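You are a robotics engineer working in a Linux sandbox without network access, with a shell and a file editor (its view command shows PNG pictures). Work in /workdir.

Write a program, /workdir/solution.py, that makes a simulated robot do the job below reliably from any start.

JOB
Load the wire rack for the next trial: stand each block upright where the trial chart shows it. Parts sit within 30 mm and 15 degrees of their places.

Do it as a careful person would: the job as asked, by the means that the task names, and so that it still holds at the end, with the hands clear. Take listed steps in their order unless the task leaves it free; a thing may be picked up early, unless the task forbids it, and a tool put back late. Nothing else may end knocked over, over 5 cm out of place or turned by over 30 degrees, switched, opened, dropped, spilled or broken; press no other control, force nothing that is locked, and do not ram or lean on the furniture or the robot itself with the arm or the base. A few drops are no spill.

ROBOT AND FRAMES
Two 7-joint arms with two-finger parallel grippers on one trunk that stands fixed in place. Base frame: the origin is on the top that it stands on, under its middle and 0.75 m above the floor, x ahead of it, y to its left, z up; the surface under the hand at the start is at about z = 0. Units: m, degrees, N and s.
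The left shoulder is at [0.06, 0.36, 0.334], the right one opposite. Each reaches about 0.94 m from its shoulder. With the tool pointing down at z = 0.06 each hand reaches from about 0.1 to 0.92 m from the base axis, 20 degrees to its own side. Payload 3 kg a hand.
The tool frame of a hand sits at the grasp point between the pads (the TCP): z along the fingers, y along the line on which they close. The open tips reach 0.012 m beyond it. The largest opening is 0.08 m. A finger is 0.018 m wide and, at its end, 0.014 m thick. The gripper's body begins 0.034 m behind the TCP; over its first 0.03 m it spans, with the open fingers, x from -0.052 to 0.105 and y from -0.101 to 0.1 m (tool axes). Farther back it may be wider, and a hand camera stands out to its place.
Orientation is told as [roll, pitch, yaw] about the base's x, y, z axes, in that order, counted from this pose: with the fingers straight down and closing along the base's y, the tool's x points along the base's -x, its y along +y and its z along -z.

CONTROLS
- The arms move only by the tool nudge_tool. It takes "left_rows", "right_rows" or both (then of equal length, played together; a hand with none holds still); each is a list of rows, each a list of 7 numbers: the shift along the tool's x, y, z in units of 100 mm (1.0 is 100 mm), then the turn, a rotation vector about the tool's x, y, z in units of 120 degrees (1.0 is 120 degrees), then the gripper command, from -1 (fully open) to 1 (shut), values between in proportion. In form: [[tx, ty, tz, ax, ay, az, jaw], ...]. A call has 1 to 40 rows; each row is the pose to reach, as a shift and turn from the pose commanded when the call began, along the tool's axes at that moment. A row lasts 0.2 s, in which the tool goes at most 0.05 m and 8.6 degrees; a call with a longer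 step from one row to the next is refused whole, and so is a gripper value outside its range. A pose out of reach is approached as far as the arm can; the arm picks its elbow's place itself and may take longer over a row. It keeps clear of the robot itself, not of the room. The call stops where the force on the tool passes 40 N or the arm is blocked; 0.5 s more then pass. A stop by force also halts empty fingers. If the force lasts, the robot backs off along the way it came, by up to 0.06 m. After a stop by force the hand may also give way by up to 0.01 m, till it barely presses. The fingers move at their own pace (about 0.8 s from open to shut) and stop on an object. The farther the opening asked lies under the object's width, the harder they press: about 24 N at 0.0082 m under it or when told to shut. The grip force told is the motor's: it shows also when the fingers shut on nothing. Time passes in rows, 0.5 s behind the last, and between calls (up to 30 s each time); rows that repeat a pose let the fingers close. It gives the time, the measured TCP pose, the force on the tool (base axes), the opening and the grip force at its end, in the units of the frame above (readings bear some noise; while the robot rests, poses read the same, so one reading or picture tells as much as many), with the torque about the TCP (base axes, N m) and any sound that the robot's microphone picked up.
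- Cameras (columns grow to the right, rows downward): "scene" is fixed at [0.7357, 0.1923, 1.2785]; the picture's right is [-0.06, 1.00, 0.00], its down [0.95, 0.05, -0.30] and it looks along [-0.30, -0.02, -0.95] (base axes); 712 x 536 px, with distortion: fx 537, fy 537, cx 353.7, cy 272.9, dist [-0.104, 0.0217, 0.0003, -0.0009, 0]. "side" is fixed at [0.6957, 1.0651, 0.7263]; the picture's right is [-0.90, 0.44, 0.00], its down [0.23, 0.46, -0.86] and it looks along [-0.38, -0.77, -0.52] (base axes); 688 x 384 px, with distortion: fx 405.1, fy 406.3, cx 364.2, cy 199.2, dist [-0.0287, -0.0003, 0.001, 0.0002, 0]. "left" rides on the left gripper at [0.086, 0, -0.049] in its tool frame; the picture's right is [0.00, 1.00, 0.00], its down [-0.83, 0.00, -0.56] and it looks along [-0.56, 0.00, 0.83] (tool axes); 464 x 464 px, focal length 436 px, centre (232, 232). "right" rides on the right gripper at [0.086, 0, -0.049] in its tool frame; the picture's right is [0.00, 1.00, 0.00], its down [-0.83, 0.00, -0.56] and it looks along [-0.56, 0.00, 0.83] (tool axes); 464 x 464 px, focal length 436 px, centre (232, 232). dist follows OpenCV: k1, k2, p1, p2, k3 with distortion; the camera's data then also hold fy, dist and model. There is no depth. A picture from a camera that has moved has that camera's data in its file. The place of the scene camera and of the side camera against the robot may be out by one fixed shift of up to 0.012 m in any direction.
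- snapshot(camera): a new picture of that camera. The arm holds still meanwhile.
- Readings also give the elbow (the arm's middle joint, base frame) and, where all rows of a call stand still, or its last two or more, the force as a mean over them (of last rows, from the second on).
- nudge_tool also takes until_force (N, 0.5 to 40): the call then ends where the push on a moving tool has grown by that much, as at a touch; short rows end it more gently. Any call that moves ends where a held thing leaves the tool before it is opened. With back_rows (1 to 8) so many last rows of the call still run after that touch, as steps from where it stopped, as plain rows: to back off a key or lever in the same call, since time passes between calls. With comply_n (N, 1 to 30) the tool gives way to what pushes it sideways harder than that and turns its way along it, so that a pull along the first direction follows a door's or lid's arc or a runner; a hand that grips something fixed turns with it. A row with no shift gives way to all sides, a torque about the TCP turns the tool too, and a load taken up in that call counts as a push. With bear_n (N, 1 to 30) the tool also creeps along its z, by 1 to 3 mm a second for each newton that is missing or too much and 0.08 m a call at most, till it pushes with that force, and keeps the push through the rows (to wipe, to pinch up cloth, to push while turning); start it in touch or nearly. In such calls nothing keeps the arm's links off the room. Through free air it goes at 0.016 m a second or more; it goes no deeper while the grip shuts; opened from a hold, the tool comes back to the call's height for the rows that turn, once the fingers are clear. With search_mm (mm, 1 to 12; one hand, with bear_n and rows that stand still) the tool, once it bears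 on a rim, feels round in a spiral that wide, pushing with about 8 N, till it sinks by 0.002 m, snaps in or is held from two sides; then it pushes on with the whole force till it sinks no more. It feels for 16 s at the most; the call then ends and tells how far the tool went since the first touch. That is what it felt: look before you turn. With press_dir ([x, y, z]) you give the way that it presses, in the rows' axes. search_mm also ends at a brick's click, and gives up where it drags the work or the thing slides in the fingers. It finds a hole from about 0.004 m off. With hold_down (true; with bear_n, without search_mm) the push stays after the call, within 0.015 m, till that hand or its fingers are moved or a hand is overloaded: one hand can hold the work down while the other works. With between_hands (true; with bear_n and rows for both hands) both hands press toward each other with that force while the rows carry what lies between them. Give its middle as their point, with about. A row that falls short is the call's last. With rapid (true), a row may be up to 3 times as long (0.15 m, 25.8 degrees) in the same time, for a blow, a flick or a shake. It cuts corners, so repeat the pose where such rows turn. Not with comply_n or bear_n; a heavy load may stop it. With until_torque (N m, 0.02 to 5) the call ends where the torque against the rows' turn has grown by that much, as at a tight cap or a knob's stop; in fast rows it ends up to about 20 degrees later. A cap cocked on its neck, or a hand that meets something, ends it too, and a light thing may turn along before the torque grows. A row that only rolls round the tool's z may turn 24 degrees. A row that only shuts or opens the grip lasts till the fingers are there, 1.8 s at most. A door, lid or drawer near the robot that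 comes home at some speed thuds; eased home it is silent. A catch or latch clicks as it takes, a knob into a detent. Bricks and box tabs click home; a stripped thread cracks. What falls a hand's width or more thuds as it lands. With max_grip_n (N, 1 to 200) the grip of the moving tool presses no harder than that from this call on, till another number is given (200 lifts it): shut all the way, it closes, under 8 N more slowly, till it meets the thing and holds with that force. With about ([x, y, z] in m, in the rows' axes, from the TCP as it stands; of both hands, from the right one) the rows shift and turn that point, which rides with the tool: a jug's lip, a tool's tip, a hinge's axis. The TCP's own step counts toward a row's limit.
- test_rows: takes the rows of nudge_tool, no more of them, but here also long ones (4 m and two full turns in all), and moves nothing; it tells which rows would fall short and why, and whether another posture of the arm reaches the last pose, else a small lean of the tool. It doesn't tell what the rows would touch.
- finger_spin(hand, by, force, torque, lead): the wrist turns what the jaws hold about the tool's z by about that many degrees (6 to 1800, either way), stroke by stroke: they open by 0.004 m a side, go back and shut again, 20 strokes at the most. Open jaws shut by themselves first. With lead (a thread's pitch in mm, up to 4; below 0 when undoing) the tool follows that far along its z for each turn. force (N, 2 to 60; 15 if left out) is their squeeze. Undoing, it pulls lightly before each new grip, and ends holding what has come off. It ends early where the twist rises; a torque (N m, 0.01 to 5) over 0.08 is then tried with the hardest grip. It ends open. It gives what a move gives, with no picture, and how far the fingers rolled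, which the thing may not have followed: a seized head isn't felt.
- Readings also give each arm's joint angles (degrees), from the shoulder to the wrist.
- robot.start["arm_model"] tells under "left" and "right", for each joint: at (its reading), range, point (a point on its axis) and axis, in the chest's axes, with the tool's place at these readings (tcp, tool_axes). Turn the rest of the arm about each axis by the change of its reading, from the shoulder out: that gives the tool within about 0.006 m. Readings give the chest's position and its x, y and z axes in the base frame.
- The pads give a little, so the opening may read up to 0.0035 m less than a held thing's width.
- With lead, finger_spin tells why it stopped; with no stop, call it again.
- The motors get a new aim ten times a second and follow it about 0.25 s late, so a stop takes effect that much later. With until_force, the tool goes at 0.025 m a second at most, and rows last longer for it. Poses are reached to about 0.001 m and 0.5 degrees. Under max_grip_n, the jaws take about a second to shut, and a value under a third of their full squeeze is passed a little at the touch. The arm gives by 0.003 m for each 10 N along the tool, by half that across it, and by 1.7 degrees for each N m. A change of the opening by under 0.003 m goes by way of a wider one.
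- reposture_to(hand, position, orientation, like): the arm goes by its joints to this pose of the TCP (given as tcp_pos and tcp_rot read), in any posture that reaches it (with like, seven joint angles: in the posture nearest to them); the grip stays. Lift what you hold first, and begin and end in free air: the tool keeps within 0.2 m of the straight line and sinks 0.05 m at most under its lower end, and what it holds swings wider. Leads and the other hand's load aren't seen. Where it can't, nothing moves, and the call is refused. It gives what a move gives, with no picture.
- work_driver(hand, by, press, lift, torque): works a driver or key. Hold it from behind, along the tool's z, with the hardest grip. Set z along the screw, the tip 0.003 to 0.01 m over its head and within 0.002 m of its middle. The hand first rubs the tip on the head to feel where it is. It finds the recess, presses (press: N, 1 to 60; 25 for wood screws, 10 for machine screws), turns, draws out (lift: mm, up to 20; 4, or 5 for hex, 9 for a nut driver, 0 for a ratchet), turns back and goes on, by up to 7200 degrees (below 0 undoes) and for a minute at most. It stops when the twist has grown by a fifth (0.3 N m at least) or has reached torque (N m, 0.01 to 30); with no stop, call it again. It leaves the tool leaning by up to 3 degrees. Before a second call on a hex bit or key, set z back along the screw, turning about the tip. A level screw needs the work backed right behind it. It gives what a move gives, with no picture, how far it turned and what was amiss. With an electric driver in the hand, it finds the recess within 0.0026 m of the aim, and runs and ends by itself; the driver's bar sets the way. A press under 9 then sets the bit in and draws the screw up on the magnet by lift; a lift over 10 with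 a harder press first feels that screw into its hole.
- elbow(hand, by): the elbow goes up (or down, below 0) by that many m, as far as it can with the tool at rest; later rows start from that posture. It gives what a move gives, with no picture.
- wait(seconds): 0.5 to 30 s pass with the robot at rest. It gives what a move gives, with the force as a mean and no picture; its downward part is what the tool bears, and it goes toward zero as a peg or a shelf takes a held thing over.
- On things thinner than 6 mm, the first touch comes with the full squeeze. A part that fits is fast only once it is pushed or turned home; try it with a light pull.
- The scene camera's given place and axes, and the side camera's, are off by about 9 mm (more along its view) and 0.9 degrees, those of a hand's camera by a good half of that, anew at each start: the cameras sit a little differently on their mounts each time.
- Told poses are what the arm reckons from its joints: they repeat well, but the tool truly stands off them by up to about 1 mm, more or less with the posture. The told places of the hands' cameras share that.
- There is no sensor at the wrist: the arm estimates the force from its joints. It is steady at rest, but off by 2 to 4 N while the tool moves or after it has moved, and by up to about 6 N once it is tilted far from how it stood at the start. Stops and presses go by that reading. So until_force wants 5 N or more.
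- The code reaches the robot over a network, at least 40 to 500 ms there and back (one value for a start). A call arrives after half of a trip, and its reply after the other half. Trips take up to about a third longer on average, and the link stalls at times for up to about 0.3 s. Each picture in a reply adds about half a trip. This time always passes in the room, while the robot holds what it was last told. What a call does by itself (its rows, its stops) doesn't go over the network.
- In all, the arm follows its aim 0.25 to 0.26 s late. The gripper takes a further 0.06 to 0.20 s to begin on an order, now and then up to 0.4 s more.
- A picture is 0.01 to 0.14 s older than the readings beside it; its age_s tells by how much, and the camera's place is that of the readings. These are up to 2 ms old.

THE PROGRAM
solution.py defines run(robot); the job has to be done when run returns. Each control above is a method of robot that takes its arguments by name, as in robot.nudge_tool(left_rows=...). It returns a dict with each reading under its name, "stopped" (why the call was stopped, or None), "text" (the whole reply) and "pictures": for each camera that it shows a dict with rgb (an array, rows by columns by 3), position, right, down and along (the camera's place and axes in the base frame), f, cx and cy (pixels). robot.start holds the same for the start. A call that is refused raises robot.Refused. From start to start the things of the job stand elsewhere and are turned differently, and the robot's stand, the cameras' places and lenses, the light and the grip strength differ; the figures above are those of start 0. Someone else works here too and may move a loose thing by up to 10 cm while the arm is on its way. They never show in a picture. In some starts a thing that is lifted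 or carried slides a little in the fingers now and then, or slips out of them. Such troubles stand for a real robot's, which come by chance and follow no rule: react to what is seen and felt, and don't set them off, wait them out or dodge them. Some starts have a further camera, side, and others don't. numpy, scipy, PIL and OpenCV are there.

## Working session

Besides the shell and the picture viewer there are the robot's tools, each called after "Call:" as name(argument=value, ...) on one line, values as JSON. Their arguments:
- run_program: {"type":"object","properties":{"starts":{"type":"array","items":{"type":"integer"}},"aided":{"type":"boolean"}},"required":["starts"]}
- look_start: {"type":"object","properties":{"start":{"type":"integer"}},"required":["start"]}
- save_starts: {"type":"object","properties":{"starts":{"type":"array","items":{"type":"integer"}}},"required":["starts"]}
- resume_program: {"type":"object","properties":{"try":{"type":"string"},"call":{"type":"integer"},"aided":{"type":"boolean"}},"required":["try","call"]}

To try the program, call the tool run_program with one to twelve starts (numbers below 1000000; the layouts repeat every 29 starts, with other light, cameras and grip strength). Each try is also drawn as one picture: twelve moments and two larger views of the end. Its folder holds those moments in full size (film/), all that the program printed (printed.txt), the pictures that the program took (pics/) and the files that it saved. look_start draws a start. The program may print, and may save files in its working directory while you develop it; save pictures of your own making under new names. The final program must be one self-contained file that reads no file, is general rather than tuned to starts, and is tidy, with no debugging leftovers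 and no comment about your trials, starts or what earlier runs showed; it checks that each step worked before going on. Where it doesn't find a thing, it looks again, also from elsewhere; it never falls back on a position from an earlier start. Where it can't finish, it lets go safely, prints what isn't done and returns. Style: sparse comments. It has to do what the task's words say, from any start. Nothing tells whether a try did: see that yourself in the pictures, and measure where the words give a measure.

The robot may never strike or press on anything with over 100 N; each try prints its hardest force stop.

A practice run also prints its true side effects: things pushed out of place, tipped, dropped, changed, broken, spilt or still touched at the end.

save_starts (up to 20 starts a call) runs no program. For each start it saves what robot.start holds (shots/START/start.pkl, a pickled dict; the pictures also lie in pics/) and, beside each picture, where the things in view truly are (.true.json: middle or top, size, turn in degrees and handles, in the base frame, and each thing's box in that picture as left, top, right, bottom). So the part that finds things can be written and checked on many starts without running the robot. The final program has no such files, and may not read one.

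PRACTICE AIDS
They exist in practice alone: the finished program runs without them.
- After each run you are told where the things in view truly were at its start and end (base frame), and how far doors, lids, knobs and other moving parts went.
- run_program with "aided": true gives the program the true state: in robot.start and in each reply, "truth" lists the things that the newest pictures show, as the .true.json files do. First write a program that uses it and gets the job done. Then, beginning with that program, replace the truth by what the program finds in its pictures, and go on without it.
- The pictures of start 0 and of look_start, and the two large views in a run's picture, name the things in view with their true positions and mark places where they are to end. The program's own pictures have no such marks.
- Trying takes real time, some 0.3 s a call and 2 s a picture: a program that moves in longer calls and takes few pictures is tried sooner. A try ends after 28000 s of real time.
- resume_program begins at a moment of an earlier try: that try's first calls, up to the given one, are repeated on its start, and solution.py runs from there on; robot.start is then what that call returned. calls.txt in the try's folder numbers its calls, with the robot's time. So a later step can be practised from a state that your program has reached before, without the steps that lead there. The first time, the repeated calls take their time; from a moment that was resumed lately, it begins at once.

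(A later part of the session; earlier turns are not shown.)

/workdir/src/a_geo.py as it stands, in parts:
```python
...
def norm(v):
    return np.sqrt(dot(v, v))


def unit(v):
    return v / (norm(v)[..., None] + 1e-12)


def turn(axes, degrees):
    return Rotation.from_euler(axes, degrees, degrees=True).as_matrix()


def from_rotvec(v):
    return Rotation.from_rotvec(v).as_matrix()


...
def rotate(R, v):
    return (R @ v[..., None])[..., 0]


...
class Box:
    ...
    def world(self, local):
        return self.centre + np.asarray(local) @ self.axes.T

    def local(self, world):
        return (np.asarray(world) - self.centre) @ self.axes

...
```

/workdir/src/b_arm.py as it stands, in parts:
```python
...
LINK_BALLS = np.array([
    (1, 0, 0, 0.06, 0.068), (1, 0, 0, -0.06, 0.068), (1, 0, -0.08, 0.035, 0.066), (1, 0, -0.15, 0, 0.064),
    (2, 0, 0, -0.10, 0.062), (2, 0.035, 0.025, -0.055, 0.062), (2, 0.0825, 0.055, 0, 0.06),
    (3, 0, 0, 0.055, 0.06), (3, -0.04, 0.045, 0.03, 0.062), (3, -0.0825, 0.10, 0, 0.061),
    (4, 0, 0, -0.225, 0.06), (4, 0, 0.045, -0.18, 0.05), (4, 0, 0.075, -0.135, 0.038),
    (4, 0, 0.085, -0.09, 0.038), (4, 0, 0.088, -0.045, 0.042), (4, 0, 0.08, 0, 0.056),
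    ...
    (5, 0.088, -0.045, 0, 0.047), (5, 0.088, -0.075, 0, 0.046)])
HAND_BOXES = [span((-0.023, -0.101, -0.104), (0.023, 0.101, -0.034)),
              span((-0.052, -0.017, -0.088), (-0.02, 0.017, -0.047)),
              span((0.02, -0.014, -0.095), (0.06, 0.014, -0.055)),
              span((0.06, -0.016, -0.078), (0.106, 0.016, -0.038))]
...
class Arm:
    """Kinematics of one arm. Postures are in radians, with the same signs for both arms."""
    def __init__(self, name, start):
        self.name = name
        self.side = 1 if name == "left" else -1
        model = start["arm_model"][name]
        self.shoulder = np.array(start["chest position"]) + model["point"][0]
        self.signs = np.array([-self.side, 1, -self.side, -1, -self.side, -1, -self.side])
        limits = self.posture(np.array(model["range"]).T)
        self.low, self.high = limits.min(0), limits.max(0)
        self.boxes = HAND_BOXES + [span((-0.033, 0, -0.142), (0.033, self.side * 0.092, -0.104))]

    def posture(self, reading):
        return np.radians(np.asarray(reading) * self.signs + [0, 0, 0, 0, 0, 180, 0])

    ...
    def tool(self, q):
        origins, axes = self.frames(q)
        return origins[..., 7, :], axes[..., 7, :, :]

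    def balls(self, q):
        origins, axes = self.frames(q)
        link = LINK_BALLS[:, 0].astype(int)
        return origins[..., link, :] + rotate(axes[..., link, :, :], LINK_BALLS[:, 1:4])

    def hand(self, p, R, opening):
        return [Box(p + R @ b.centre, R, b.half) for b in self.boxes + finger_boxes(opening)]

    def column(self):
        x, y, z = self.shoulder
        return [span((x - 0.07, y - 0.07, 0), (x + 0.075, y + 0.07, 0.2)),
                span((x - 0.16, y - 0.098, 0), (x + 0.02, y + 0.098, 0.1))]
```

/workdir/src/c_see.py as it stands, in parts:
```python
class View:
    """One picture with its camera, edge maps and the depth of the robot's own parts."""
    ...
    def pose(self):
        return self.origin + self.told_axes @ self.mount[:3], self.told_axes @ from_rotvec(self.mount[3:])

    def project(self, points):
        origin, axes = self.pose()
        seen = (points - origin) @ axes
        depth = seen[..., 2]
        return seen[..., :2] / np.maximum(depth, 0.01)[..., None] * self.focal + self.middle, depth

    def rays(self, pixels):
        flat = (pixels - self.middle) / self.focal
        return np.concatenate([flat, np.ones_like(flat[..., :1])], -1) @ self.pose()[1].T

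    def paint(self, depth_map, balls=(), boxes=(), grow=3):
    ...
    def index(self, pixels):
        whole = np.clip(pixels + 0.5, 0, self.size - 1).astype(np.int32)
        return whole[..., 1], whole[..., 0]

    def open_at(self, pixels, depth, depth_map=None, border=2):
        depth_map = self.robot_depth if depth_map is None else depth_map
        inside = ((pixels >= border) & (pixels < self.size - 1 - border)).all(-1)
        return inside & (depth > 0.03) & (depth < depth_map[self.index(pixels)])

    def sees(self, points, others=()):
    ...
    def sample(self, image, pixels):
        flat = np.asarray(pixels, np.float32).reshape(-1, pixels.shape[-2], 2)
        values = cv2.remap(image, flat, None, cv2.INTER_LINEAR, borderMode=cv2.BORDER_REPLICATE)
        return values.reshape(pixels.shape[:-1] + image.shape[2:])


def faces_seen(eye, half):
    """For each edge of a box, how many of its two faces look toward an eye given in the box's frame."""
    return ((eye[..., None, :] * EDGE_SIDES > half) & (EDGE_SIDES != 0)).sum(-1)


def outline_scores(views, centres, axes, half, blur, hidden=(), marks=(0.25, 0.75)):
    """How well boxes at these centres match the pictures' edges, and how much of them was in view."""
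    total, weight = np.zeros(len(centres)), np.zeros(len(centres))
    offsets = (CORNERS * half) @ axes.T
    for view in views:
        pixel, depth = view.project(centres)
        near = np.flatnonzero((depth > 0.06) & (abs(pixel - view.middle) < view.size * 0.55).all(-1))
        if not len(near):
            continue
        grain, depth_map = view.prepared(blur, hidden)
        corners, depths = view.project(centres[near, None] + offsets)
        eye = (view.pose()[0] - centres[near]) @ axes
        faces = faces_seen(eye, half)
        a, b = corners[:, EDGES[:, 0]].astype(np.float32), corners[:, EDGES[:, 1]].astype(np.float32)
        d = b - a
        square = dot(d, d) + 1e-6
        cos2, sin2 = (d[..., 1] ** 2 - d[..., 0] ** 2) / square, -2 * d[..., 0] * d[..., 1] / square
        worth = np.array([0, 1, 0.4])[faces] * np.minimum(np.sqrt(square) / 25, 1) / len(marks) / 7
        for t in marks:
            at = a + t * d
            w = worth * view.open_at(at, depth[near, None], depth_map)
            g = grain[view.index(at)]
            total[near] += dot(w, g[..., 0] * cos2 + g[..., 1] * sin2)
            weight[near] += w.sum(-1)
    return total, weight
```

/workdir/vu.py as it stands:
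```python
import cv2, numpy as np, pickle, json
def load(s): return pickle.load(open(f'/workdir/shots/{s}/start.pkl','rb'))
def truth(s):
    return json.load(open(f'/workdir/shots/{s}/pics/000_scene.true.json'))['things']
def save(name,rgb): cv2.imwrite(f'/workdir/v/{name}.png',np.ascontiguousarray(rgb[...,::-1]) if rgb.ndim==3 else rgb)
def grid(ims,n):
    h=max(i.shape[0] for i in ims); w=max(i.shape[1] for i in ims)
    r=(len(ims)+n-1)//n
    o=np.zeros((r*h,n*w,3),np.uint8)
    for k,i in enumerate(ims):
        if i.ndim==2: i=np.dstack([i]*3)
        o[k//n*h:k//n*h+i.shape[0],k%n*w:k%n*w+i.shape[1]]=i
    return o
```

View /workdir/v/a.png

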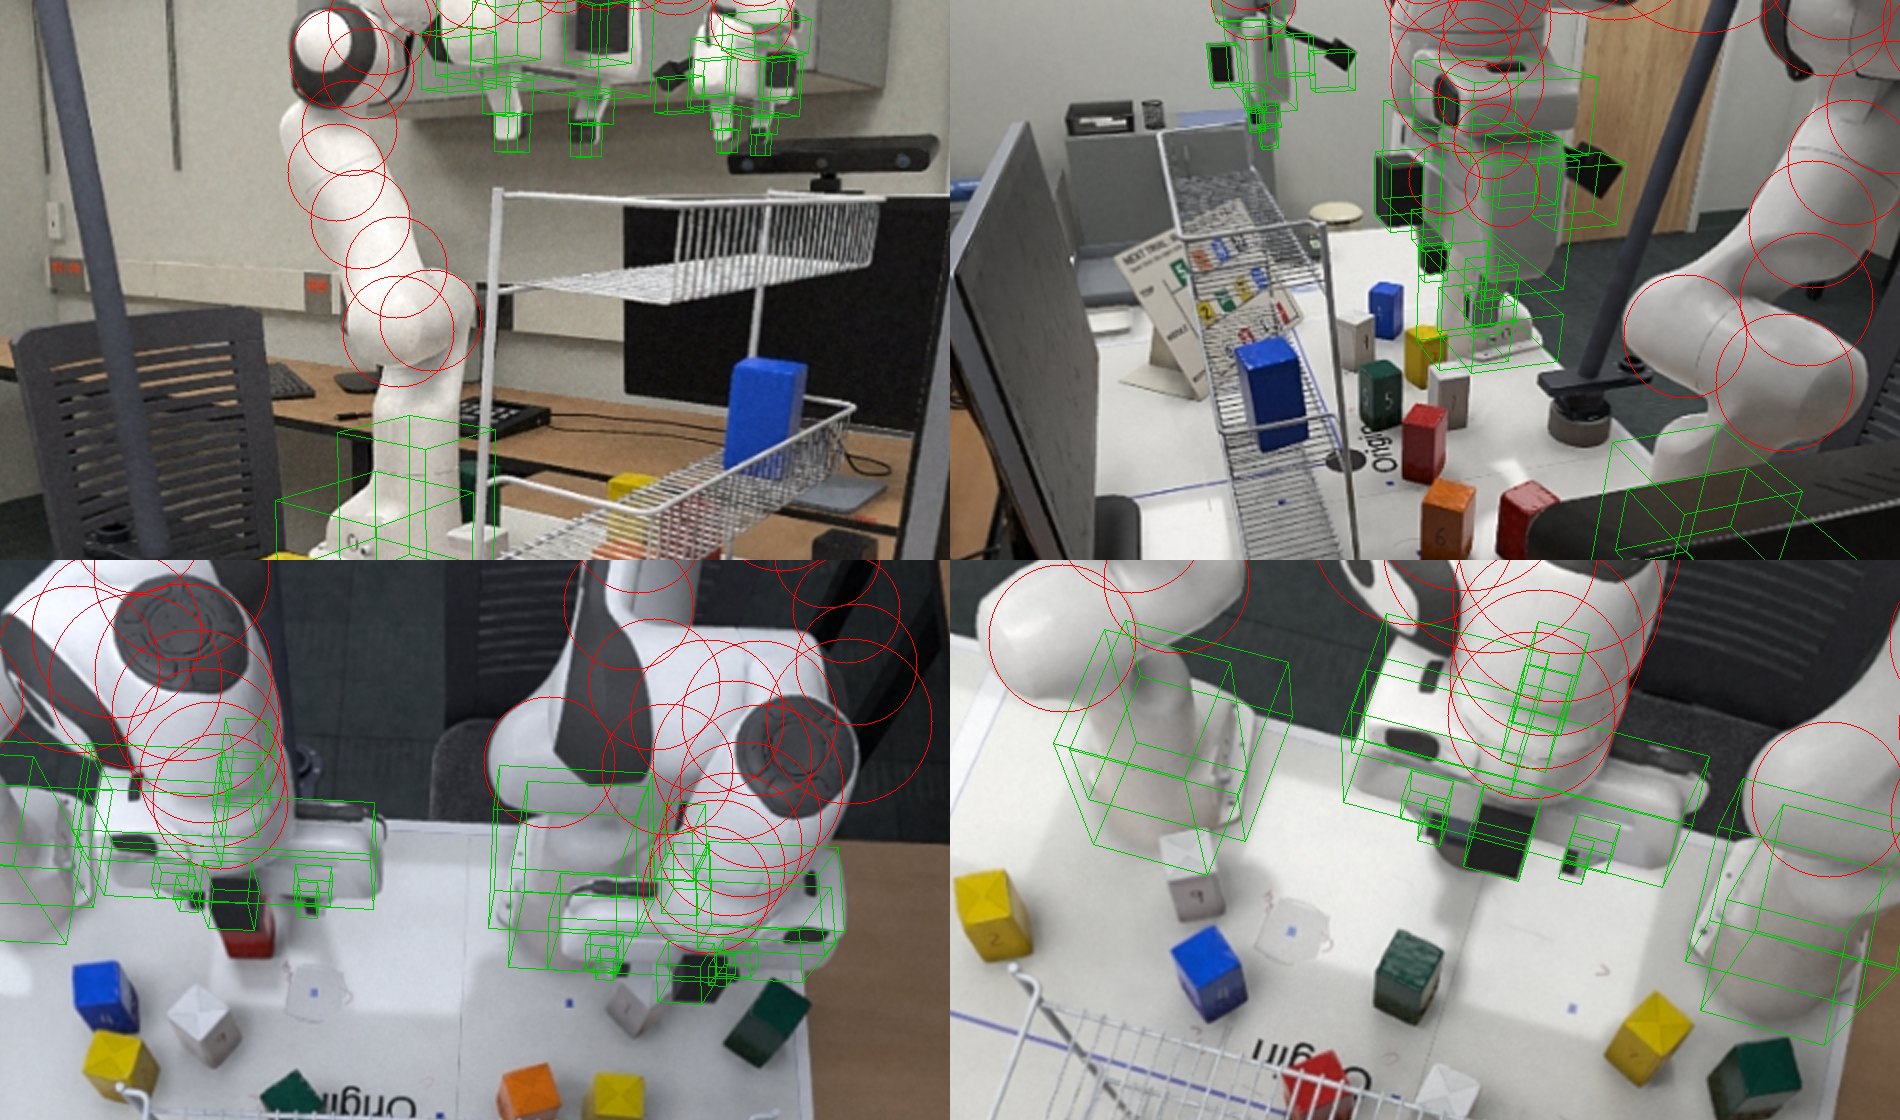

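```bash
cd /workdir; python3 - <<'E'
s=open('src/b_arm.py').read()
s=s.replace("""        self.boxes = HAND_BOXES +""","""        self.ball_centres = LINK_BALLS[:, 1:4].copy()
        self.ball_centres[np.arange(len(LINK_BALLS)), np.where(BALL_LINKS % 2, 2, 1)] *= -self.side
        self.boxes = HAND_BOXES +""")
s=s.replace("""        link = LINK_BALLS[:, 0].astype(int)
        return origins[..., link, :] + rotate(axes[..., link, :, :], LINK_BALLS[:, 1:4])""","""        return origins[..., BALL_LINKS, :] + rotate(axes[..., BALL_LINKS, :, :], self.ball_centres)""")
s=s.replace("HAND_BOXES = [","BALL_LINKS, BALL_RADII = LINK_BALLS[:, 0].astype(int), LINK_BALLS[:, 4]\nHAND_BOXES = [")
open('src/b_arm.py','w').write(s)
s=open('src/c_see.py').read()
s=s[:s.index('def outline_scores')]
s+='''class Outliner:
    """Scores box poses by how well their edges lie along the edges of some pictures."""

    def __init__(self, views, blur, known=()):
        self.layers = [(view, cv2.GaussianBlur(view.grain, (0, 0), blur),
                        view.paint(view.robot_depth.copy(), boxes=known, grow=2)) for view in views]

    def score(self, centres, axes, half=BLOCK_HALF, marks=(0.25, 0.75)):
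        total, weight = np.zeros(len(centres)), np.zeros(len(centres))
        offsets = (CORNERS * half) @ axes.T
        for view, grain, depth_map in self.layers:
            pixel, depth = view.project(centres)
            near = np.flatnonzero((depth > 0.06) & (abs(pixel - view.middle) < view.size * 0.55).all(-1))
            corners = view.project(centres[near, None] + offsets)[0].astype(np.float32)
            a = corners[:, EDGES[:, 0]]
            d = corners[:, EDGES[:, 1]] - a
            square = dot(d, d) + 1e-6
            cos2, sin2 = (d[..., 1] ** 2 - d[..., 0] ** 2) / square, -2 * d[..., 0] * d[..., 1] / square
            faces = faces_seen((view.pose()[0] - centres[near]) @ axes, half)
            worth = np.array([0, 1, 0.5])[faces] * np.minimum(np.sqrt(square) / 25, 1) / (7 * len(marks))
            for t in marks:
                at = a + t * d
                w = worth * view.open_at(at, depth[near, None] - 0.02, depth_map)
                g = grain[view.index(at)]
                total[near] += dot(w, g[..., 0] * cos2 + g[..., 1] * sin2)
                weight[near] += w.sum(-1)
        return total / (weight + 0.5)


def edge_matches(view, box, others, reach):
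    """Points on a box's visible edges, the edges' normals in the picture, and how far off the real edges lie."""
    corners = box.corners()
    faces = faces_seen(box.local(view.pose()[0]), box.half)
    edges = EDGES[faces > 0]
    t = np.linspace(0.12, 0.88, 15).reshape(3, 5)[None, :, :, None]
    points = corners[edges[:, 0], None, None] * (1 - t) + corners[edges[:, 1], None, None] * t
    pixels, depth = view.project(points)
    run = pixels[:, -1, -1] - pixels[:, 0, 0]
    normal = np.repeat(unit(run)[:, None, ::-1] * (1, -1), 3, 1)
    use = view.sees(points, others).all(-1) & (norm(run) > 7)[:, None]
    outer = np.repeat((faces[faces > 0] == 1)[:, None], 3, 1)[use]
    points, pixels, normal, depth = points[use][:, 2], pixels[use], normal[use], depth[use][:, 2]
    if not len(points):
        return None
    scale = np.maximum(view.focal[0] / depth / 1100, 1)[:, None]
    steps = np.linspace(-reach - 1, reach + 1, int(4 * reach) + 5)
    across = pixels[:, :, None] + (scale * steps)[:, None, :, None] * normal[:, None, None]
    profile = view.sample(view.log, across).mean(1)
    slope = norm(profile[:, 3:] - profile[:, :-3]) / 1.5
    steps = (steps[3:] + steps[:-3]) / 2
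    peaks = (slope[:, 1:-1] >= slope[:, :-2]) & (slope[:, 1:-1] >= slope[:, 2:])
    merit = peaks * np.sqrt(slope[:, 1:-1]) / (1 + 1.5 * (steps[1:-1] / reach) ** 2)
    row, k = np.arange(len(points)), merit.argmax(1) + 1
    before, top, after = slope[row, k - 1], slope[row, k], slope[row, k + 1]
    shift = steps[k] + 0.25 * np.clip((after - before) / (2 * top - before - after + 1e-9), -1, 1)
    trust = peaks.any(1) * top ** 2 / (top ** 2 + 0.012 ** 2)
    return points, normal, shift, scale[:, 0], trust, np.where(outer, 1, 0.35)


def refine(views, boxes, others=(), reaches=(5, 3, 2, 2), mounts=None, loose=False):
    """Fits resting boxes (and, if given, the cameras' mounts) to the pictures' edges.

    Returns for each box the share of its outline that was found and the amount of it in view."""
    names = list(mounts or ())
    count = 9 * len(boxes) + 6 * len(names)
    for reach in reaches:
        H, g = np.zeros((count, count)), np.zeros(count)
        found, shown = np.zeros(len(boxes)), np.zeros(len(boxes))
        for i, box in enumerate(boxes):
            own = np.arange(9 * i, 9 * i + 9)
            near = [b for b in [*boxes, *others] if b is not box and norm(b.centre - box.centre) < 0.25]
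            for view in views:
                pixel, depth = view.project(box.centre)
                if depth < 0.05 or (abs(pixel - view.middle) > view.size * 0.6).any():
                    continue
                match = edge_matches(view, box, near, reach)
                if match is None:
                    continue
                points, normal, shift, scale, trust, worth = match
                origin, axes = view.pose()
                seen = (points - origin) @ axes
                lever = normal * view.focal / (seen[:, 2] * scale)[:, None]
                by_seen = np.column_stack([lever, -dot(lever, seen[:, :2]) / seen[:, 2]])
                by_point = by_seen @ axes.T
                J = [by_point, np.cross(points - box.centre, by_point),
                     by_point @ box.axes * box.local(points) / box.half]
                columns = own
                if view.camera in names:
                    J += [-by_seen, np.cross(by_seen, seen)]
                    columns = np.r_[own, 9 * len(boxes) + 6 * names.index(view.camera) + np.arange(6)]
                J = np.hstack(J)
                w = trust * worth / (1 + (shift / (0.4 * reach)) ** 2) * 0.5
                H[np.ix_(columns, columns)] += (J.T * w) @ J
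                g[columns] += J.T @ (w * shift)
                found[i] += (worth * trust / (1 + (shift / 1.4) ** 4)).sum()
                shown[i] += worth.sum()
            J, miss = box.priors(loose)
            H[np.ix_(own, own)] += J.T @ J + np.diag(np.repeat([0.02, 0.3, 0.02], 3) ** -2.0)
            g[own] += J.T @ miss
        for k, name in enumerate(names):
            own = 9 * len(boxes) + 6 * k + np.arange(6)
            stiff = np.repeat([0.004, 0.007] if name in SIDES else [0.012, 0.015], 3) ** -2.0
            H[own, own] += stiff
            g[own] -= stiff * mounts[name]
        step = np.linalg.solve(H, g)
        for box, d in zip(boxes, step[:9 * len(boxes)].reshape(-1, 9)):
            box.centre, box.axes, box.half = box.centre + d[:3], from_rotvec(d[3:6]) @ box.axes, box.half + d[6:]
        for name, d in zip(names, step[9 * len(boxes):].reshape(-1, 6)):
            mounts[name] += d
    return found / (shown + 1e-9), shown / 20


class Block(Box):
    """A block and the level that it rests on: a frame whose xy plane is the table or a shelf."""

    def __init__(self, centre, axes, level, half=BLOCK_HALF):
        super().__init__(centre, axes, half)
        self.level = level

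    def priors(self, loose):
        up = self.level.axes[:, 2]
        k = abs(up @ self.axes).argmax()
        standing = self.axes[:, k] * np.sign(up @ self.axes[:, k])
        J, miss = np.zeros((6, 9)), np.zeros(6)
        J[0, :3], J[0, 6 + k], miss[0] = up, -1, self.half[k] - self.level.local(self.centre)[2]
        J[1:3, 3:6] = self.level.axes[:, :2].T
        miss[1:3] = J[1:3, 3:6] @ np.cross(standing, up)
        J[3:, 6:], miss[3:] = np.eye(3), BLOCK_HALF - self.half
        slack = np.array([0.02, 0.3, 0.3, 2e-4, 2e-4, 2e-4] if loose else [3e-4, 0.003, 0.003, 0.001, 0.001, 0.0015])
        return J / slack[:, None], miss / slack


SIDES = ("left", "right")
TABLE = Box((0, 0, 0))


def resting_poses(level, lying):
    """The height of a resting block's middle and the turns to try for it."""
    if lying:
        return BLOCK_HALF[0], [level.axes @ turn("yz", (90, a)) for a in range(0, 180, 12)]
    return BLOCK_HALF[2], [level.axes @ turn("z", a) for a in range(0, 90, 13)]


def propose(outliner, level, spots, lying, most):
    """The best block poses on a level, one for each place, among the given spots (level xy)."""
    height, turns = resting_poses(level, lying)
    centres = level.world(np.column_stack([spots, np.full(len(spots), height)]))
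    scores = np.array([outliner.score(centres, axes) for axes in turns])
    best, blocks = scores.max(0), []
    while len(blocks) < most and best.max() > 0.15:
        i = best.argmax()
        blocks.append(Block(centres[i], turns[scores[:, i].argmax()], level))
        blocks[-1].first = best[i]
        best[norm(centres - centres[i]) < 0.03] = 0
    return blocks


def grid_points(low, high, step):
    return np.array(list(itertools.product(*(np.arange(a, b, step) for a, b in zip(low, high)))))


'''
open('src/c_see.py','w').write(s)
E
cat > dev.py <<'E'
import glob,os,sys
for _f in sorted(glob.glob('/workdir/src/*.py')): exec(compile(open(_f).read(),_f,'exec'))
from vu import load,truth,save,grid,pickle,json
np.set_printoptions(precision=4,suppress=True,linewidth=170)
def views_of(path,s,scene=False):
    S=pickle.load(open(path,'rb')); d=load(s%29); arms=[Arm(h,d) for h in SIDES]
    mounts={c:np.zeros(6) for c in('left','right','scene')}; V=[]
    for c,r in S:
        if c=='scene' and not scene: continue
        st=r['state']; balls=[];boxes=[]
        for A in arms:
            q=A.posture(st[A.name+'_joint angles']); balls+=list(zip(A.balls(q),BALL_RADII)); boxes+=A.hand(*A.tool(q),st[A.name+'_finger_gap'])+A.column()
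        V.append(View(c,r['pictures'][c],mounts[c],balls,boxes))
    return V,mounts
def true_blocks(s):
    return [Block(t['centre'],turn('z',t['yaw']),TABLE,np.array(t['size'])/2) for t in truth(s%29) if t['name']=='block']
def draw(v,boxes,fx=1,lines=()):
    im=cv2.resize(v.rgb.astype(np.uint8),None,fx=fx,fy=fx,interpolation=cv2.INTER_CUBIC)
    def px(p): return tuple((((p+0.5)*fx-0.5)*16).round().astype(int).tolist())
    for b in boxes:
        u,d=v.project(b.corners()); f=faces_seen(b.local(v.pose()[0]),b.half)
        if d.min()>0.02:
            for i,j in EDGES[f>0]: cv2.line(im,px(u[i]),px(u[j]),(255,0,255),1,cv2.LINE_AA,4)
    for L in lines:
        u,d=v.project(np.array(L))
        for i in range(len(u)-1):
            if d[i:i+2].min()>0.02: cv2.line(im,px(u[i]),px(u[i+1]),(255,0,0),1,cv2.LINE_AA,4)
    return im
def yaw_of(b): return np.degrees(np.arctan2(b.axes[1,0],b.axes[0,0]))
def compare(b,T):
    k=np.argmin([norm(t.centre-b.centre) for t in T]); t=T[k]
    return k,((b.centre-t.centre)*1000).round(1),round((yaw_of(b)-yaw_of(t)+45)%90-45,1)
E
cat > t5.py <<'E'
from dev import *
for s in map(int,sys.argv[1:]):
    t=time.time(); V,M=views_of(f'runs/006_start{s}/shots.pkl',s); T=true_blocks(s); t1=time.time()
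    B=propose(Outliner(V,2.5),TABLE,grid_points((0,-0.7),(0.65,0.9),0.007),False,20); t2=time.time()
    print(s,t1-t,t2-t1)
    top=B[:7]
    f,n=refine(V,top,reaches=(8,7,6,5,4,3,2,2),mounts={k:M[k] for k in SIDES}); print(time.time()-t2,M)
    for b in B:
        f,n=refine(V,[b],reaches=(6,4,3,2,2)); print(round(b.first,2),f.round(2),n.round(1),compare(b,T),(b.half*2000).round(1))
E
python3 t5.py 9 13
```

```text
9 0.7903997898101807 3.2426564693450928
0.30095505714416504 {'left': array([ 0.001 , -0.0019,  0.0057, -0.0014, -0.0094,  0.0002]), 'right': array([-0.0031,  0.0009,  0.0004,  0.003 , -0.0037, -0.0052]), 'scene': array([0., 0., 0., 0., 0., 0.])}
0.5 [0.92] [8.1] (np.int64(3), array([-0.9, -0.1, -1.1]), np.float64(0.6)) [ 52.9  52.8 101.8]
0.47 [0.9] [7.8] (np.int64(6), array([-0.1, -0.7, -1.5]), np.float64(0.3)) [ 53.3  50.3 102.8]
0.46 [0.91] [7.] (np.int64(11), array([-0.2, -0.1, -0.2]), np.float64(0.4)) [ 56.6  50.1 103.5]
0.45 [0.93] [7.3] (np.int64(9), array([-1.2,  0.3, -0.3]), np.float64(-0.6)) [51.5 54.2 99.3]
0.45 [0.9] [5.5] (np.int64(2), array([-0.1,  0.1, -1.6]), np.float64(-0.8)) [ 53.6  54.2 100.8]
0.44 [0.91] [7.7] (np.int64(5), array([-0.9, -0.5, -1.2]), np.float64(-0.2)) [ 56.1  55.8 105.5]
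0.42 [0.88] [7.8] (np.int64(0), array([ 0.1, -0.8, -1.1]), np.float64(0.5)) [ 53.4  53.2 101.8]
0.37 [0.82] [5.2] (np.int64(4), array([ 1.9, -1.2, -0.7]), np.float64(-0.4)) [54.5 54.3 98.7]
0.35 [0.9] [4.9] (np.int64(10), array([ 0.6, -1. , -1.2]), np.float64(2.3)) [53.2 52.9 99.6]
0.35 [0.71] [7.6] (np.int64(1), array([ 4.6,  3.5, -0.5]), np.float64(1.4)) [ 60.4  54.  103.1]
0.32 [0.85] [7.] (np.int64(8), array([ 0.8, -0.4, -1.6]), np.float64(0.6)) [ 54.2  53.5 100.8]
0.28 [0.52] [1.2] (np.int64(9), array([-322. ,  -23.9,    1.1]), np.float64(-22.5)) [ 55.6  55.6 102.2]
0.27 [0.31] [2.1] (np.int64(2), array([-65.3, -94.1,  -0.4]), np.float64(38.5)) [ 55.2  55.4 103.1]
0.27 [0.4] [1.9] (np.int64(9), array([-287.7,   -9.9,    1.4]), np.float64(-9.4)) [ 55.5  55.2 102.7]
0.27 [0.5] [1.1] (np.int64(2), array([-146.9, -155.7,   -0.7]), np.float64(28.9)) [ 55.3  56.2 102.6]
0.26 [0.27] [1.8] (np.int64(9), array([-232.2,  -83.6,    1.7]), np.float64(-33.7)) [ 55.8  55.7 103.5]
0.25 [0.52] [4.7] (np.int64(8), array([ 172.1, -318.3,    0.1]), np.float64(13.0)) [ 56.5  56.3 104.2]
0.24 [0.53] [6.1] (np.int64(8), array([ 201.2, -262.6,   -0.1]), np.float64(12.5)) [ 56.1  56.9 103.7]
0.23 [0.52] [6.7] (np.int64(8), array([ 228.7, -204.6,   -2. ]), np.float64(14.0)) [ 54.2  54.2 100.1]
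0.23 [0.31] [2.5] (np.int64(2), array([-64.2, -56.1,  -0.5]), np.float64(-34.5)) [ 55.5  55.6 102.9]
13 0.7229788303375244 3.9604332447052
0.40501880645751953 {'left': array([ 0.0044,  0.0009,  0.0091,  0.0063, -0.0039, -0.0041]), 'right': array([ 0.0019,  0.0026, -0.0035,  0.0041,  0.0071,  0.0018]), 'scene': array([0., 0., 0., 0., 0., 0.])}
0.53 [0.94] [5.9] (np.int64(5), array([ 0.6, -0.4, -2. ]), np.float64(0.3)) [ 56.4  54.8 103.9]
0.52 [0.89] [7.2] (np.int64(3), array([ 1.9, -0.2, -2.1]), np.float64(0.1)) [53.1 53.3 99.8]
0.52 [0.85] [6.] (np.int64(2), array([ 1.1, -0.3, -0.7]), np.float64(-0.6)) [ 53.1  52.9 102.6]
0.52 [0.89] [6.2] (np.int64(1), array([ 1. , -1.4, -1.6]), np.float64(0.2)) [ 52.7  52.9 100.7]
0.5 [0.9] [7.1] (np.int64(9), array([ 0.6, -1.4, -1. ]), np.float64(1.0)) [54.1 52.  98. ]
0.5 [0.92] [5.5] (np.int64(0), array([ 1., -1., -1.]), np.float64(-0.7)) [ 53.1  52.6 101.8]
0.5 [0.86] [6.8] (np.int64(4), array([ 0.7,  0.3, -0.8]), np.float64(-1.1)) [54.6 53.9 98.5]
0.43 [0.83] [6.9] (np.int64(11), array([ 0.8, -0.6, -0.3]), np.float64(-1.2)) [ 56.7  50.1 103.4]
0.42 [0.81] [7.2] (np.int64(6), array([ 0.7, -0.2, -1.7]), np.float64(0.2)) [ 53.1  50.7 102.6]
0.36 [0.85] [7.7] (np.int64(10), array([-0.1, -1. ,  0.1]), np.float64(-1.6)) [ 53.   53.6 102. ]
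0.35 [0.47] [0.9] (np.int64(5), array([-221.9,  -35.4,   -2.4]), np.float64(-41.2)) [ 55.6  55.5 103.3]
0.3 [0.74] [8.1] (np.int64(8), array([-0.1, -1.7, -0.4]), np.float64(0.6)) [ 55.4  55.2 103.3]
0.28 [0.32] [1.4] (np.int64(4), array([-135. ,   -2.3,    1.5]), np.float64(-25.2)) [ 55.9  55.6 103. ]
0.28 [0.46] [1.6] (np.int64(5), array([-190.6,  -28.3,   -2.1]), np.float64(-35.1)) [ 56.3  55.1 103.7]
0.24 [0.54] [6.] (np.int64(4), array([ 279.7, -152.1,    2. ]), np.float64(38.8)) [ 58.4  55.6 104. ]
0.23 [0.27] [2.2] (np.int64(1), array([-83.3, 112. ,  -0.5]), np.float64(-10.4)) [ 55.5  55.6 103. ]
0.23 [0.57] [0.8] (np.int64(4), array([-230.1,  -64.6,    1.7]), np.float64(-10.9)) [ 55.3  55.6 103.4]
0.23 [0.52] [5.7] (np.int64(11), array([ 265.4, -231.2,   -0.3]), np.float64(32.6)) [ 57.7  56.7 103.5]
0.22 [0.35] [7.8] (np.int64(9), array([-16.9,  45.9,   1.3]), np.float64(10.8)) [ 55.9  53.8 102.7]
0.22 [0.32] [2.] (np.int64(1), array([-86.1,  72.5,  -0.5]), np.float64(-27.5)) [ 55.7  55.5 103. ]
```

```bash
cd /workdir; cat > t6.py <<'E'
from dev import *
from scipy.optimize import minimize
def calibrated(s):
    V,M=views_of(f'runs/006_start{s}/shots.pkl',s); T=[t for t in true_blocks(s) if t.centre[2]<0.1]
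    refine(V,T,reaches=(9,8,7,6,5,4,3,2,2),mounts={k:M[k] for k in SIDES}); return V,M
Y={0:.201,9:.001,13:.051,5:.301,3:.001,11:.401}
def model(P,y0):
    F=Box((0.523,y0,0.24),turn('yz',(P['tilt'],P['yaw']))); L=[]
    for m in(-1,1): L.append([(P['px'],m*P['py']+P['dy'],-0.24),(P['px'],m*P['py']+P['dy'],0.244)])
    for k in range(3):
        z=P[f'z{k}']; r=P[f'r{k}']
        L.append([(P['fx'],-P['py'],z),(P['fx'],P['py'],z)])
        L.append([(P['bx'],-0.2,r),(P['bx'],0.2,r)])
        for m in(-1,1): L.append([(-0.04,m*P['ry']+P['dy'],r),(0.045,m*P['ry']+P['dy'],r)])
    return [F.world(np.array(l)) for l in L]
P=dict(tilt=4,yaw=1,px=-0.061,py=0.2495,dy=0,fx=-0.061,bx=0.062,ry=0.228,z0=-0.238,z1=-0.032,z2=0.175,r0=-0.175,r1=0.033,r2=0.24)
if __name__=='__main__':
    V,M=calibrated(9)
    save('a',grid([draw(V[i],[],2,model(P,Y[9])) for i in (6,8,10,11)],2))
E
python3 t6.py
```

```text
(no output)
```

View /workdir/v/a.png

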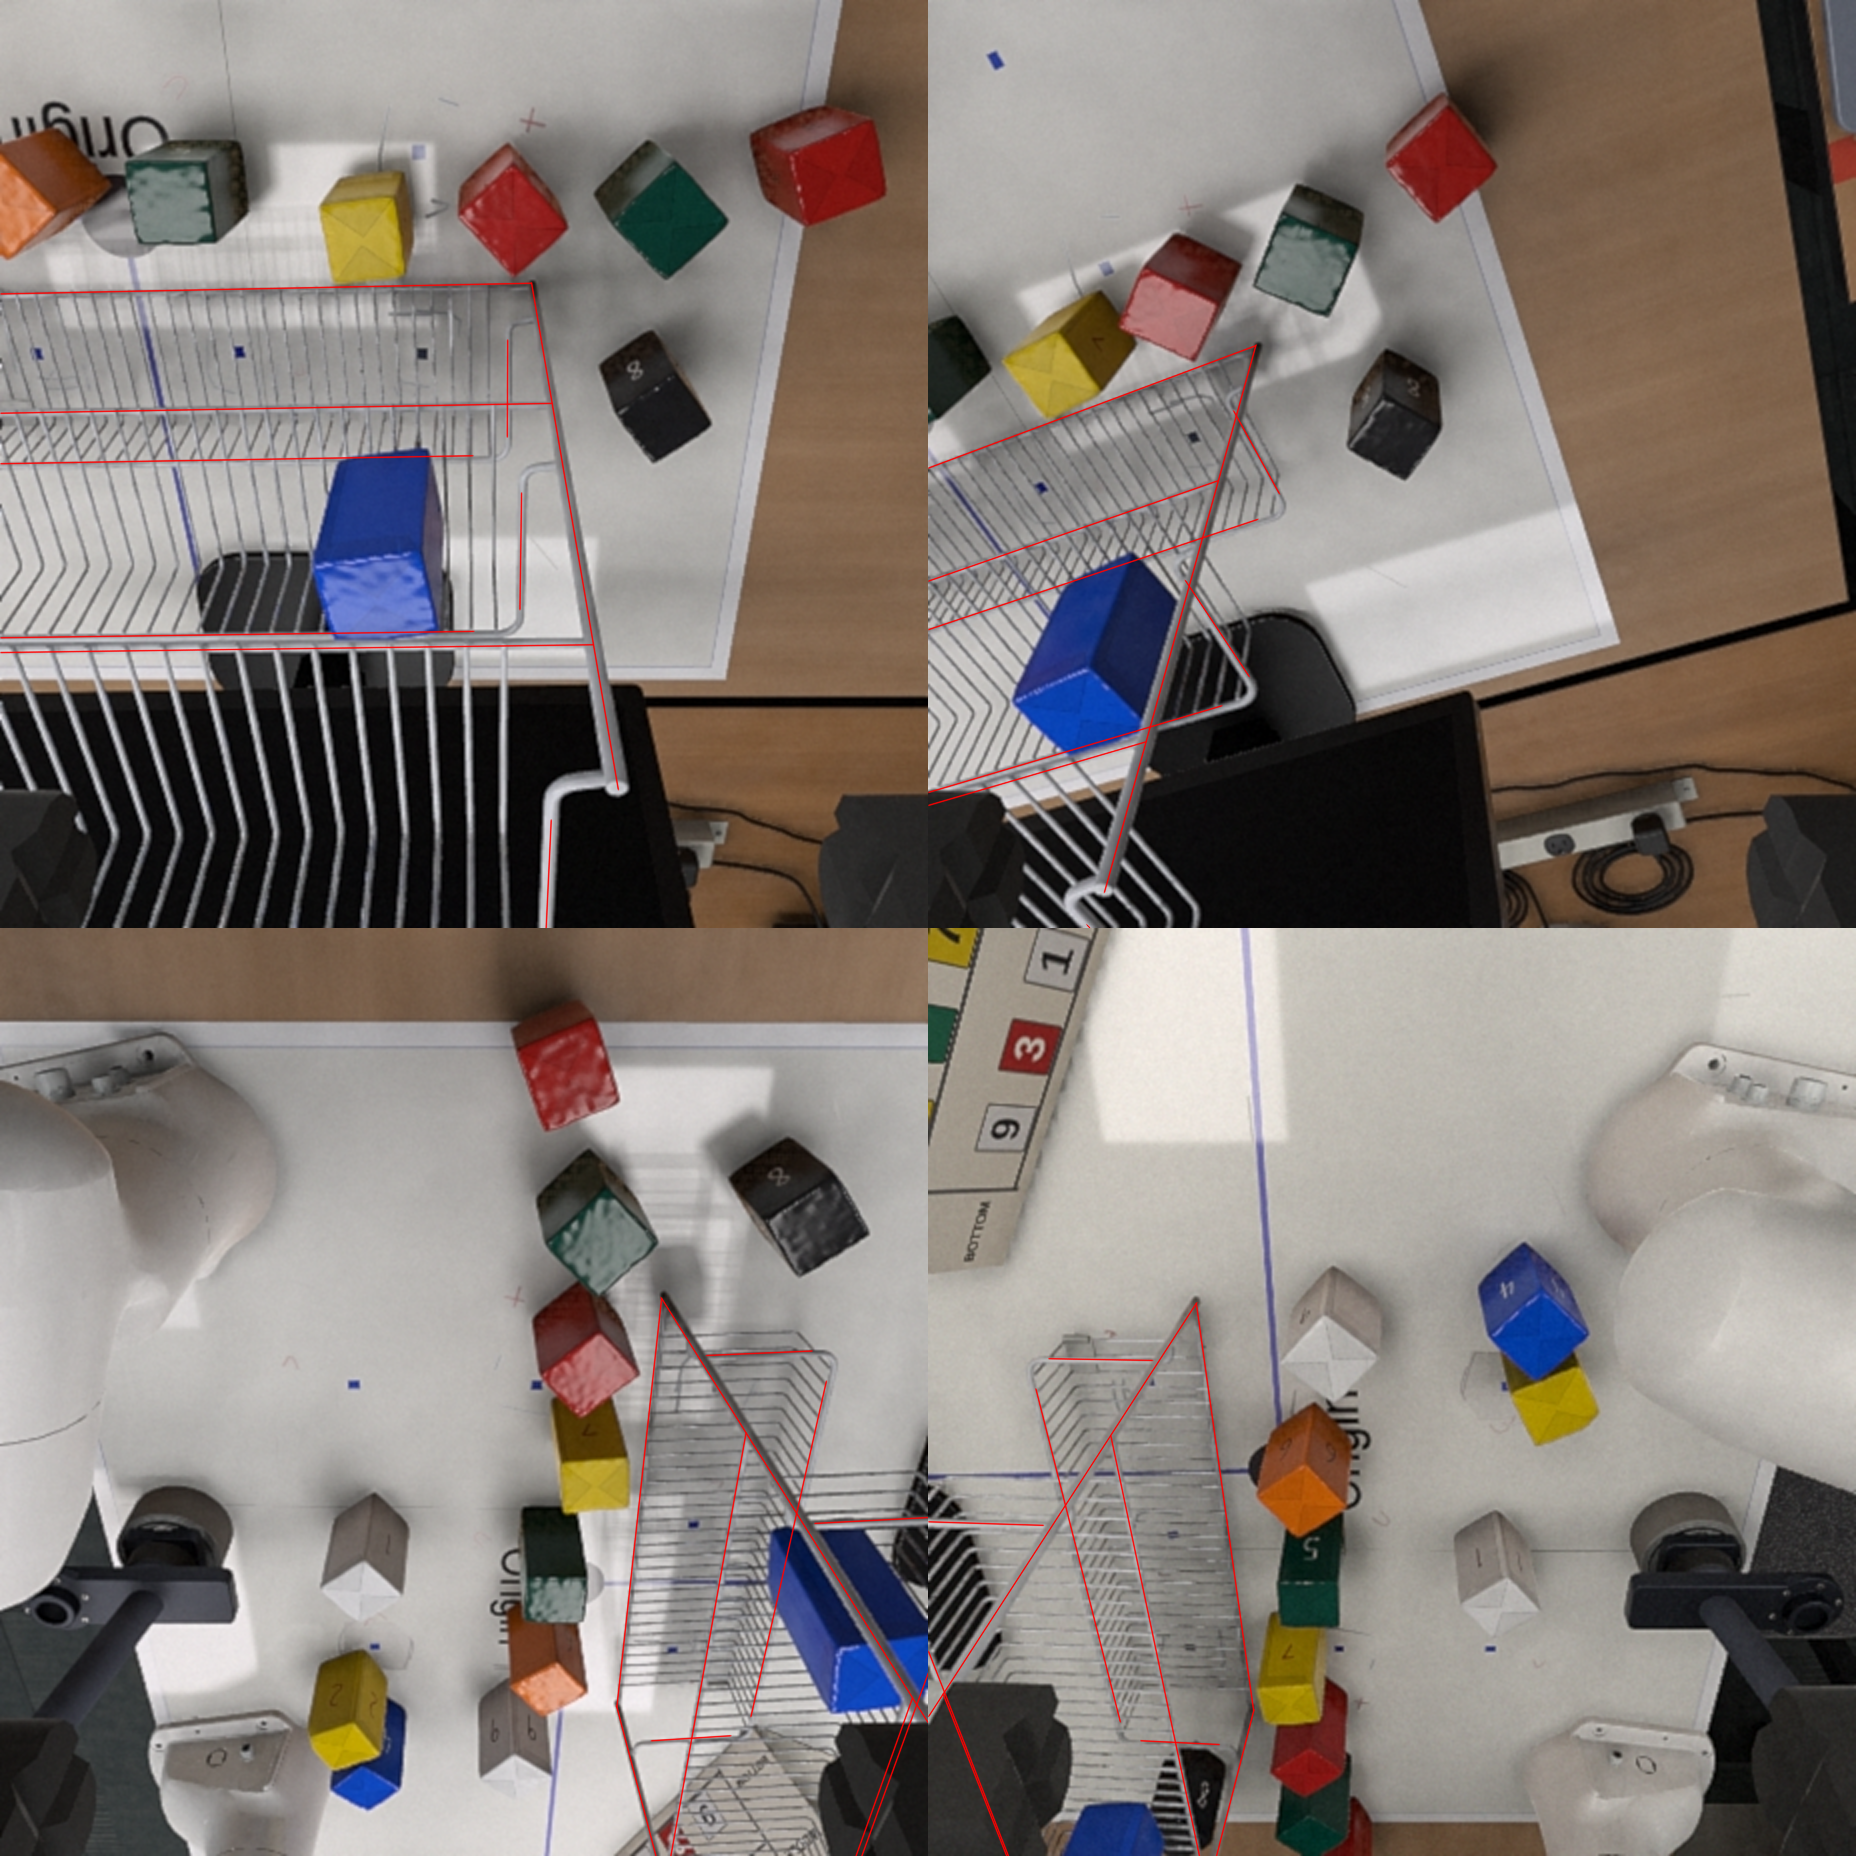

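```bash
cd /workdir; cat > t7.py <<'E'
from t6 import *
D={s:calibrated(s)[0] for s in Y}
V=D[9]
def ray(v,u): return v.pose()[0],unit(v.rays((np.array(u,float)+.5)/2-.5))
def tri(rs):
    A=sum(np.eye(3)-np.outer(d,d) for o,d in rs); b=sum((np.eye(3)-np.outer(d,d))@o for o,d in rs); return np.linalg.solve(A,b)
for a,b in [((232,1568),(1628,1622)),((234,1616),(1632,1575)),((150,1605),(1715,1608)),((25,1600),(1845,1610))]:
    print(tri([ray(V[10],(a[0],a[1]-928)),ray(V[11],(b[0]-928,b[1]-928))]))
for v,u in ((V[10],(5,1745-928)),(V[11],(1790-928,1700-928))):
    o,d=ray(v,u); print('pole',o-d*o[1]/d[1])
rad=[.004,.004]+[.0015,.0025,.0025,.0025]*3
G={s:[cv2.GaussianBlur(v.grain,(0,0),0.7) for v in D[s]] for s in D}
def score(P):
    tot=0
    for s in D:
        L=np.array(model(P,Y[s])); t=np.linspace(.03,.97,24)[None,:,None]; pts=L[:,:1]*(1-t)+L[:,1:]*t
        for v,g in zip(D[s],G[s]):
            u,z=v.project(pts); u2,_=v.project(pts+0.001*unit(L[:,1:]-L[:,:1])); d=unit(u2-u); n=d[...,::-1]*(1,-1)
            w=v.open_at(u,z)*np.array([1,1]+[1,1,.3,.3]*3)[:,None]
            for m in(-1,1):
                e=v.sample(g,u+m*n*(np.array(rad)[:,None]*436/np.maximum(z,.05))[...,None])
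                tot+=(w*(e[...,0]*(n[...,0]**2-n[...,1]**2)+e[...,1]*2*n[...,0]*n[...,1])).sum()
    return tot
print(score(P))
for it in range(4):
    for k in P:
        st=(0.1 if k in('tilt','yaw') else 0.0006)
        c=[P[k]+st*i for i in range(-4,5)]; P[k]=c[np.argmax([score({**P,k:x}) for x in c])]
    print(round(score(P)),{k:round(x,4) for k,x in P.items()})
E
python3 t7.py
```

```text
[0.0727 0.0273 0.0942]
[ 0.0721 -0.028   0.0948]
[ 0.0017 -0.003   0.1085]
[-0.1111 -0.0009  0.1072]
pole [-0.0566  0.      0.2552]
pole [-0.0269  0.      0.207 ]
4433.892210617784
5247 {'tilt': 3.7, 'yaw': 0.6, 'px': -0.061, 'py': 0.2501, 'dy': 0.0, 'fx': -0.0634, 'bx': 0.0644, 'ry': 0.2292, 'z0': -0.2404, 'z1': -0.0296, 'z2': 0.1726, 'r0': -0.1744, 'r1': 0.0342, 'r2': 0.2376}
5348 {'tilt': 3.8, 'yaw': 0.6, 'px': -0.0604, 'py': 0.2501, 'dy': 0.0, 'fx': -0.064, 'bx': 0.0644, 'ry': 0.2292, 'z0': -0.2428, 'z1': -0.0272, 'z2': 0.1726, 'r0': -0.1738, 'r1': 0.0342, 'r2': 0.2358}
5357 {'tilt': 3.8, 'yaw': 0.6, 'px': -0.0604, 'py': 0.2501, 'dy': 0.0, 'fx': -0.064, 'bx': 0.0644, 'ry': 0.2292, 'z0': -0.2446, 'z1': -0.0266, 'z2': 0.1726, 'r0': -0.1738, 'r1': 0.0342, 'r2': 0.2358}
5359 {'tilt': 3.8, 'yaw': 0.7, 'px': -0.0604, 'py': 0.2501, 'dy': 0.0, 'fx': -0.064, 'bx': 0.0644, 'ry': 0.2292, 'z0': -0.2446, 'z1': -0.0266, 'z2': 0.1726, 'r0': -0.1738, 'r1': 0.0342, 'r2': 0.2358}
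```

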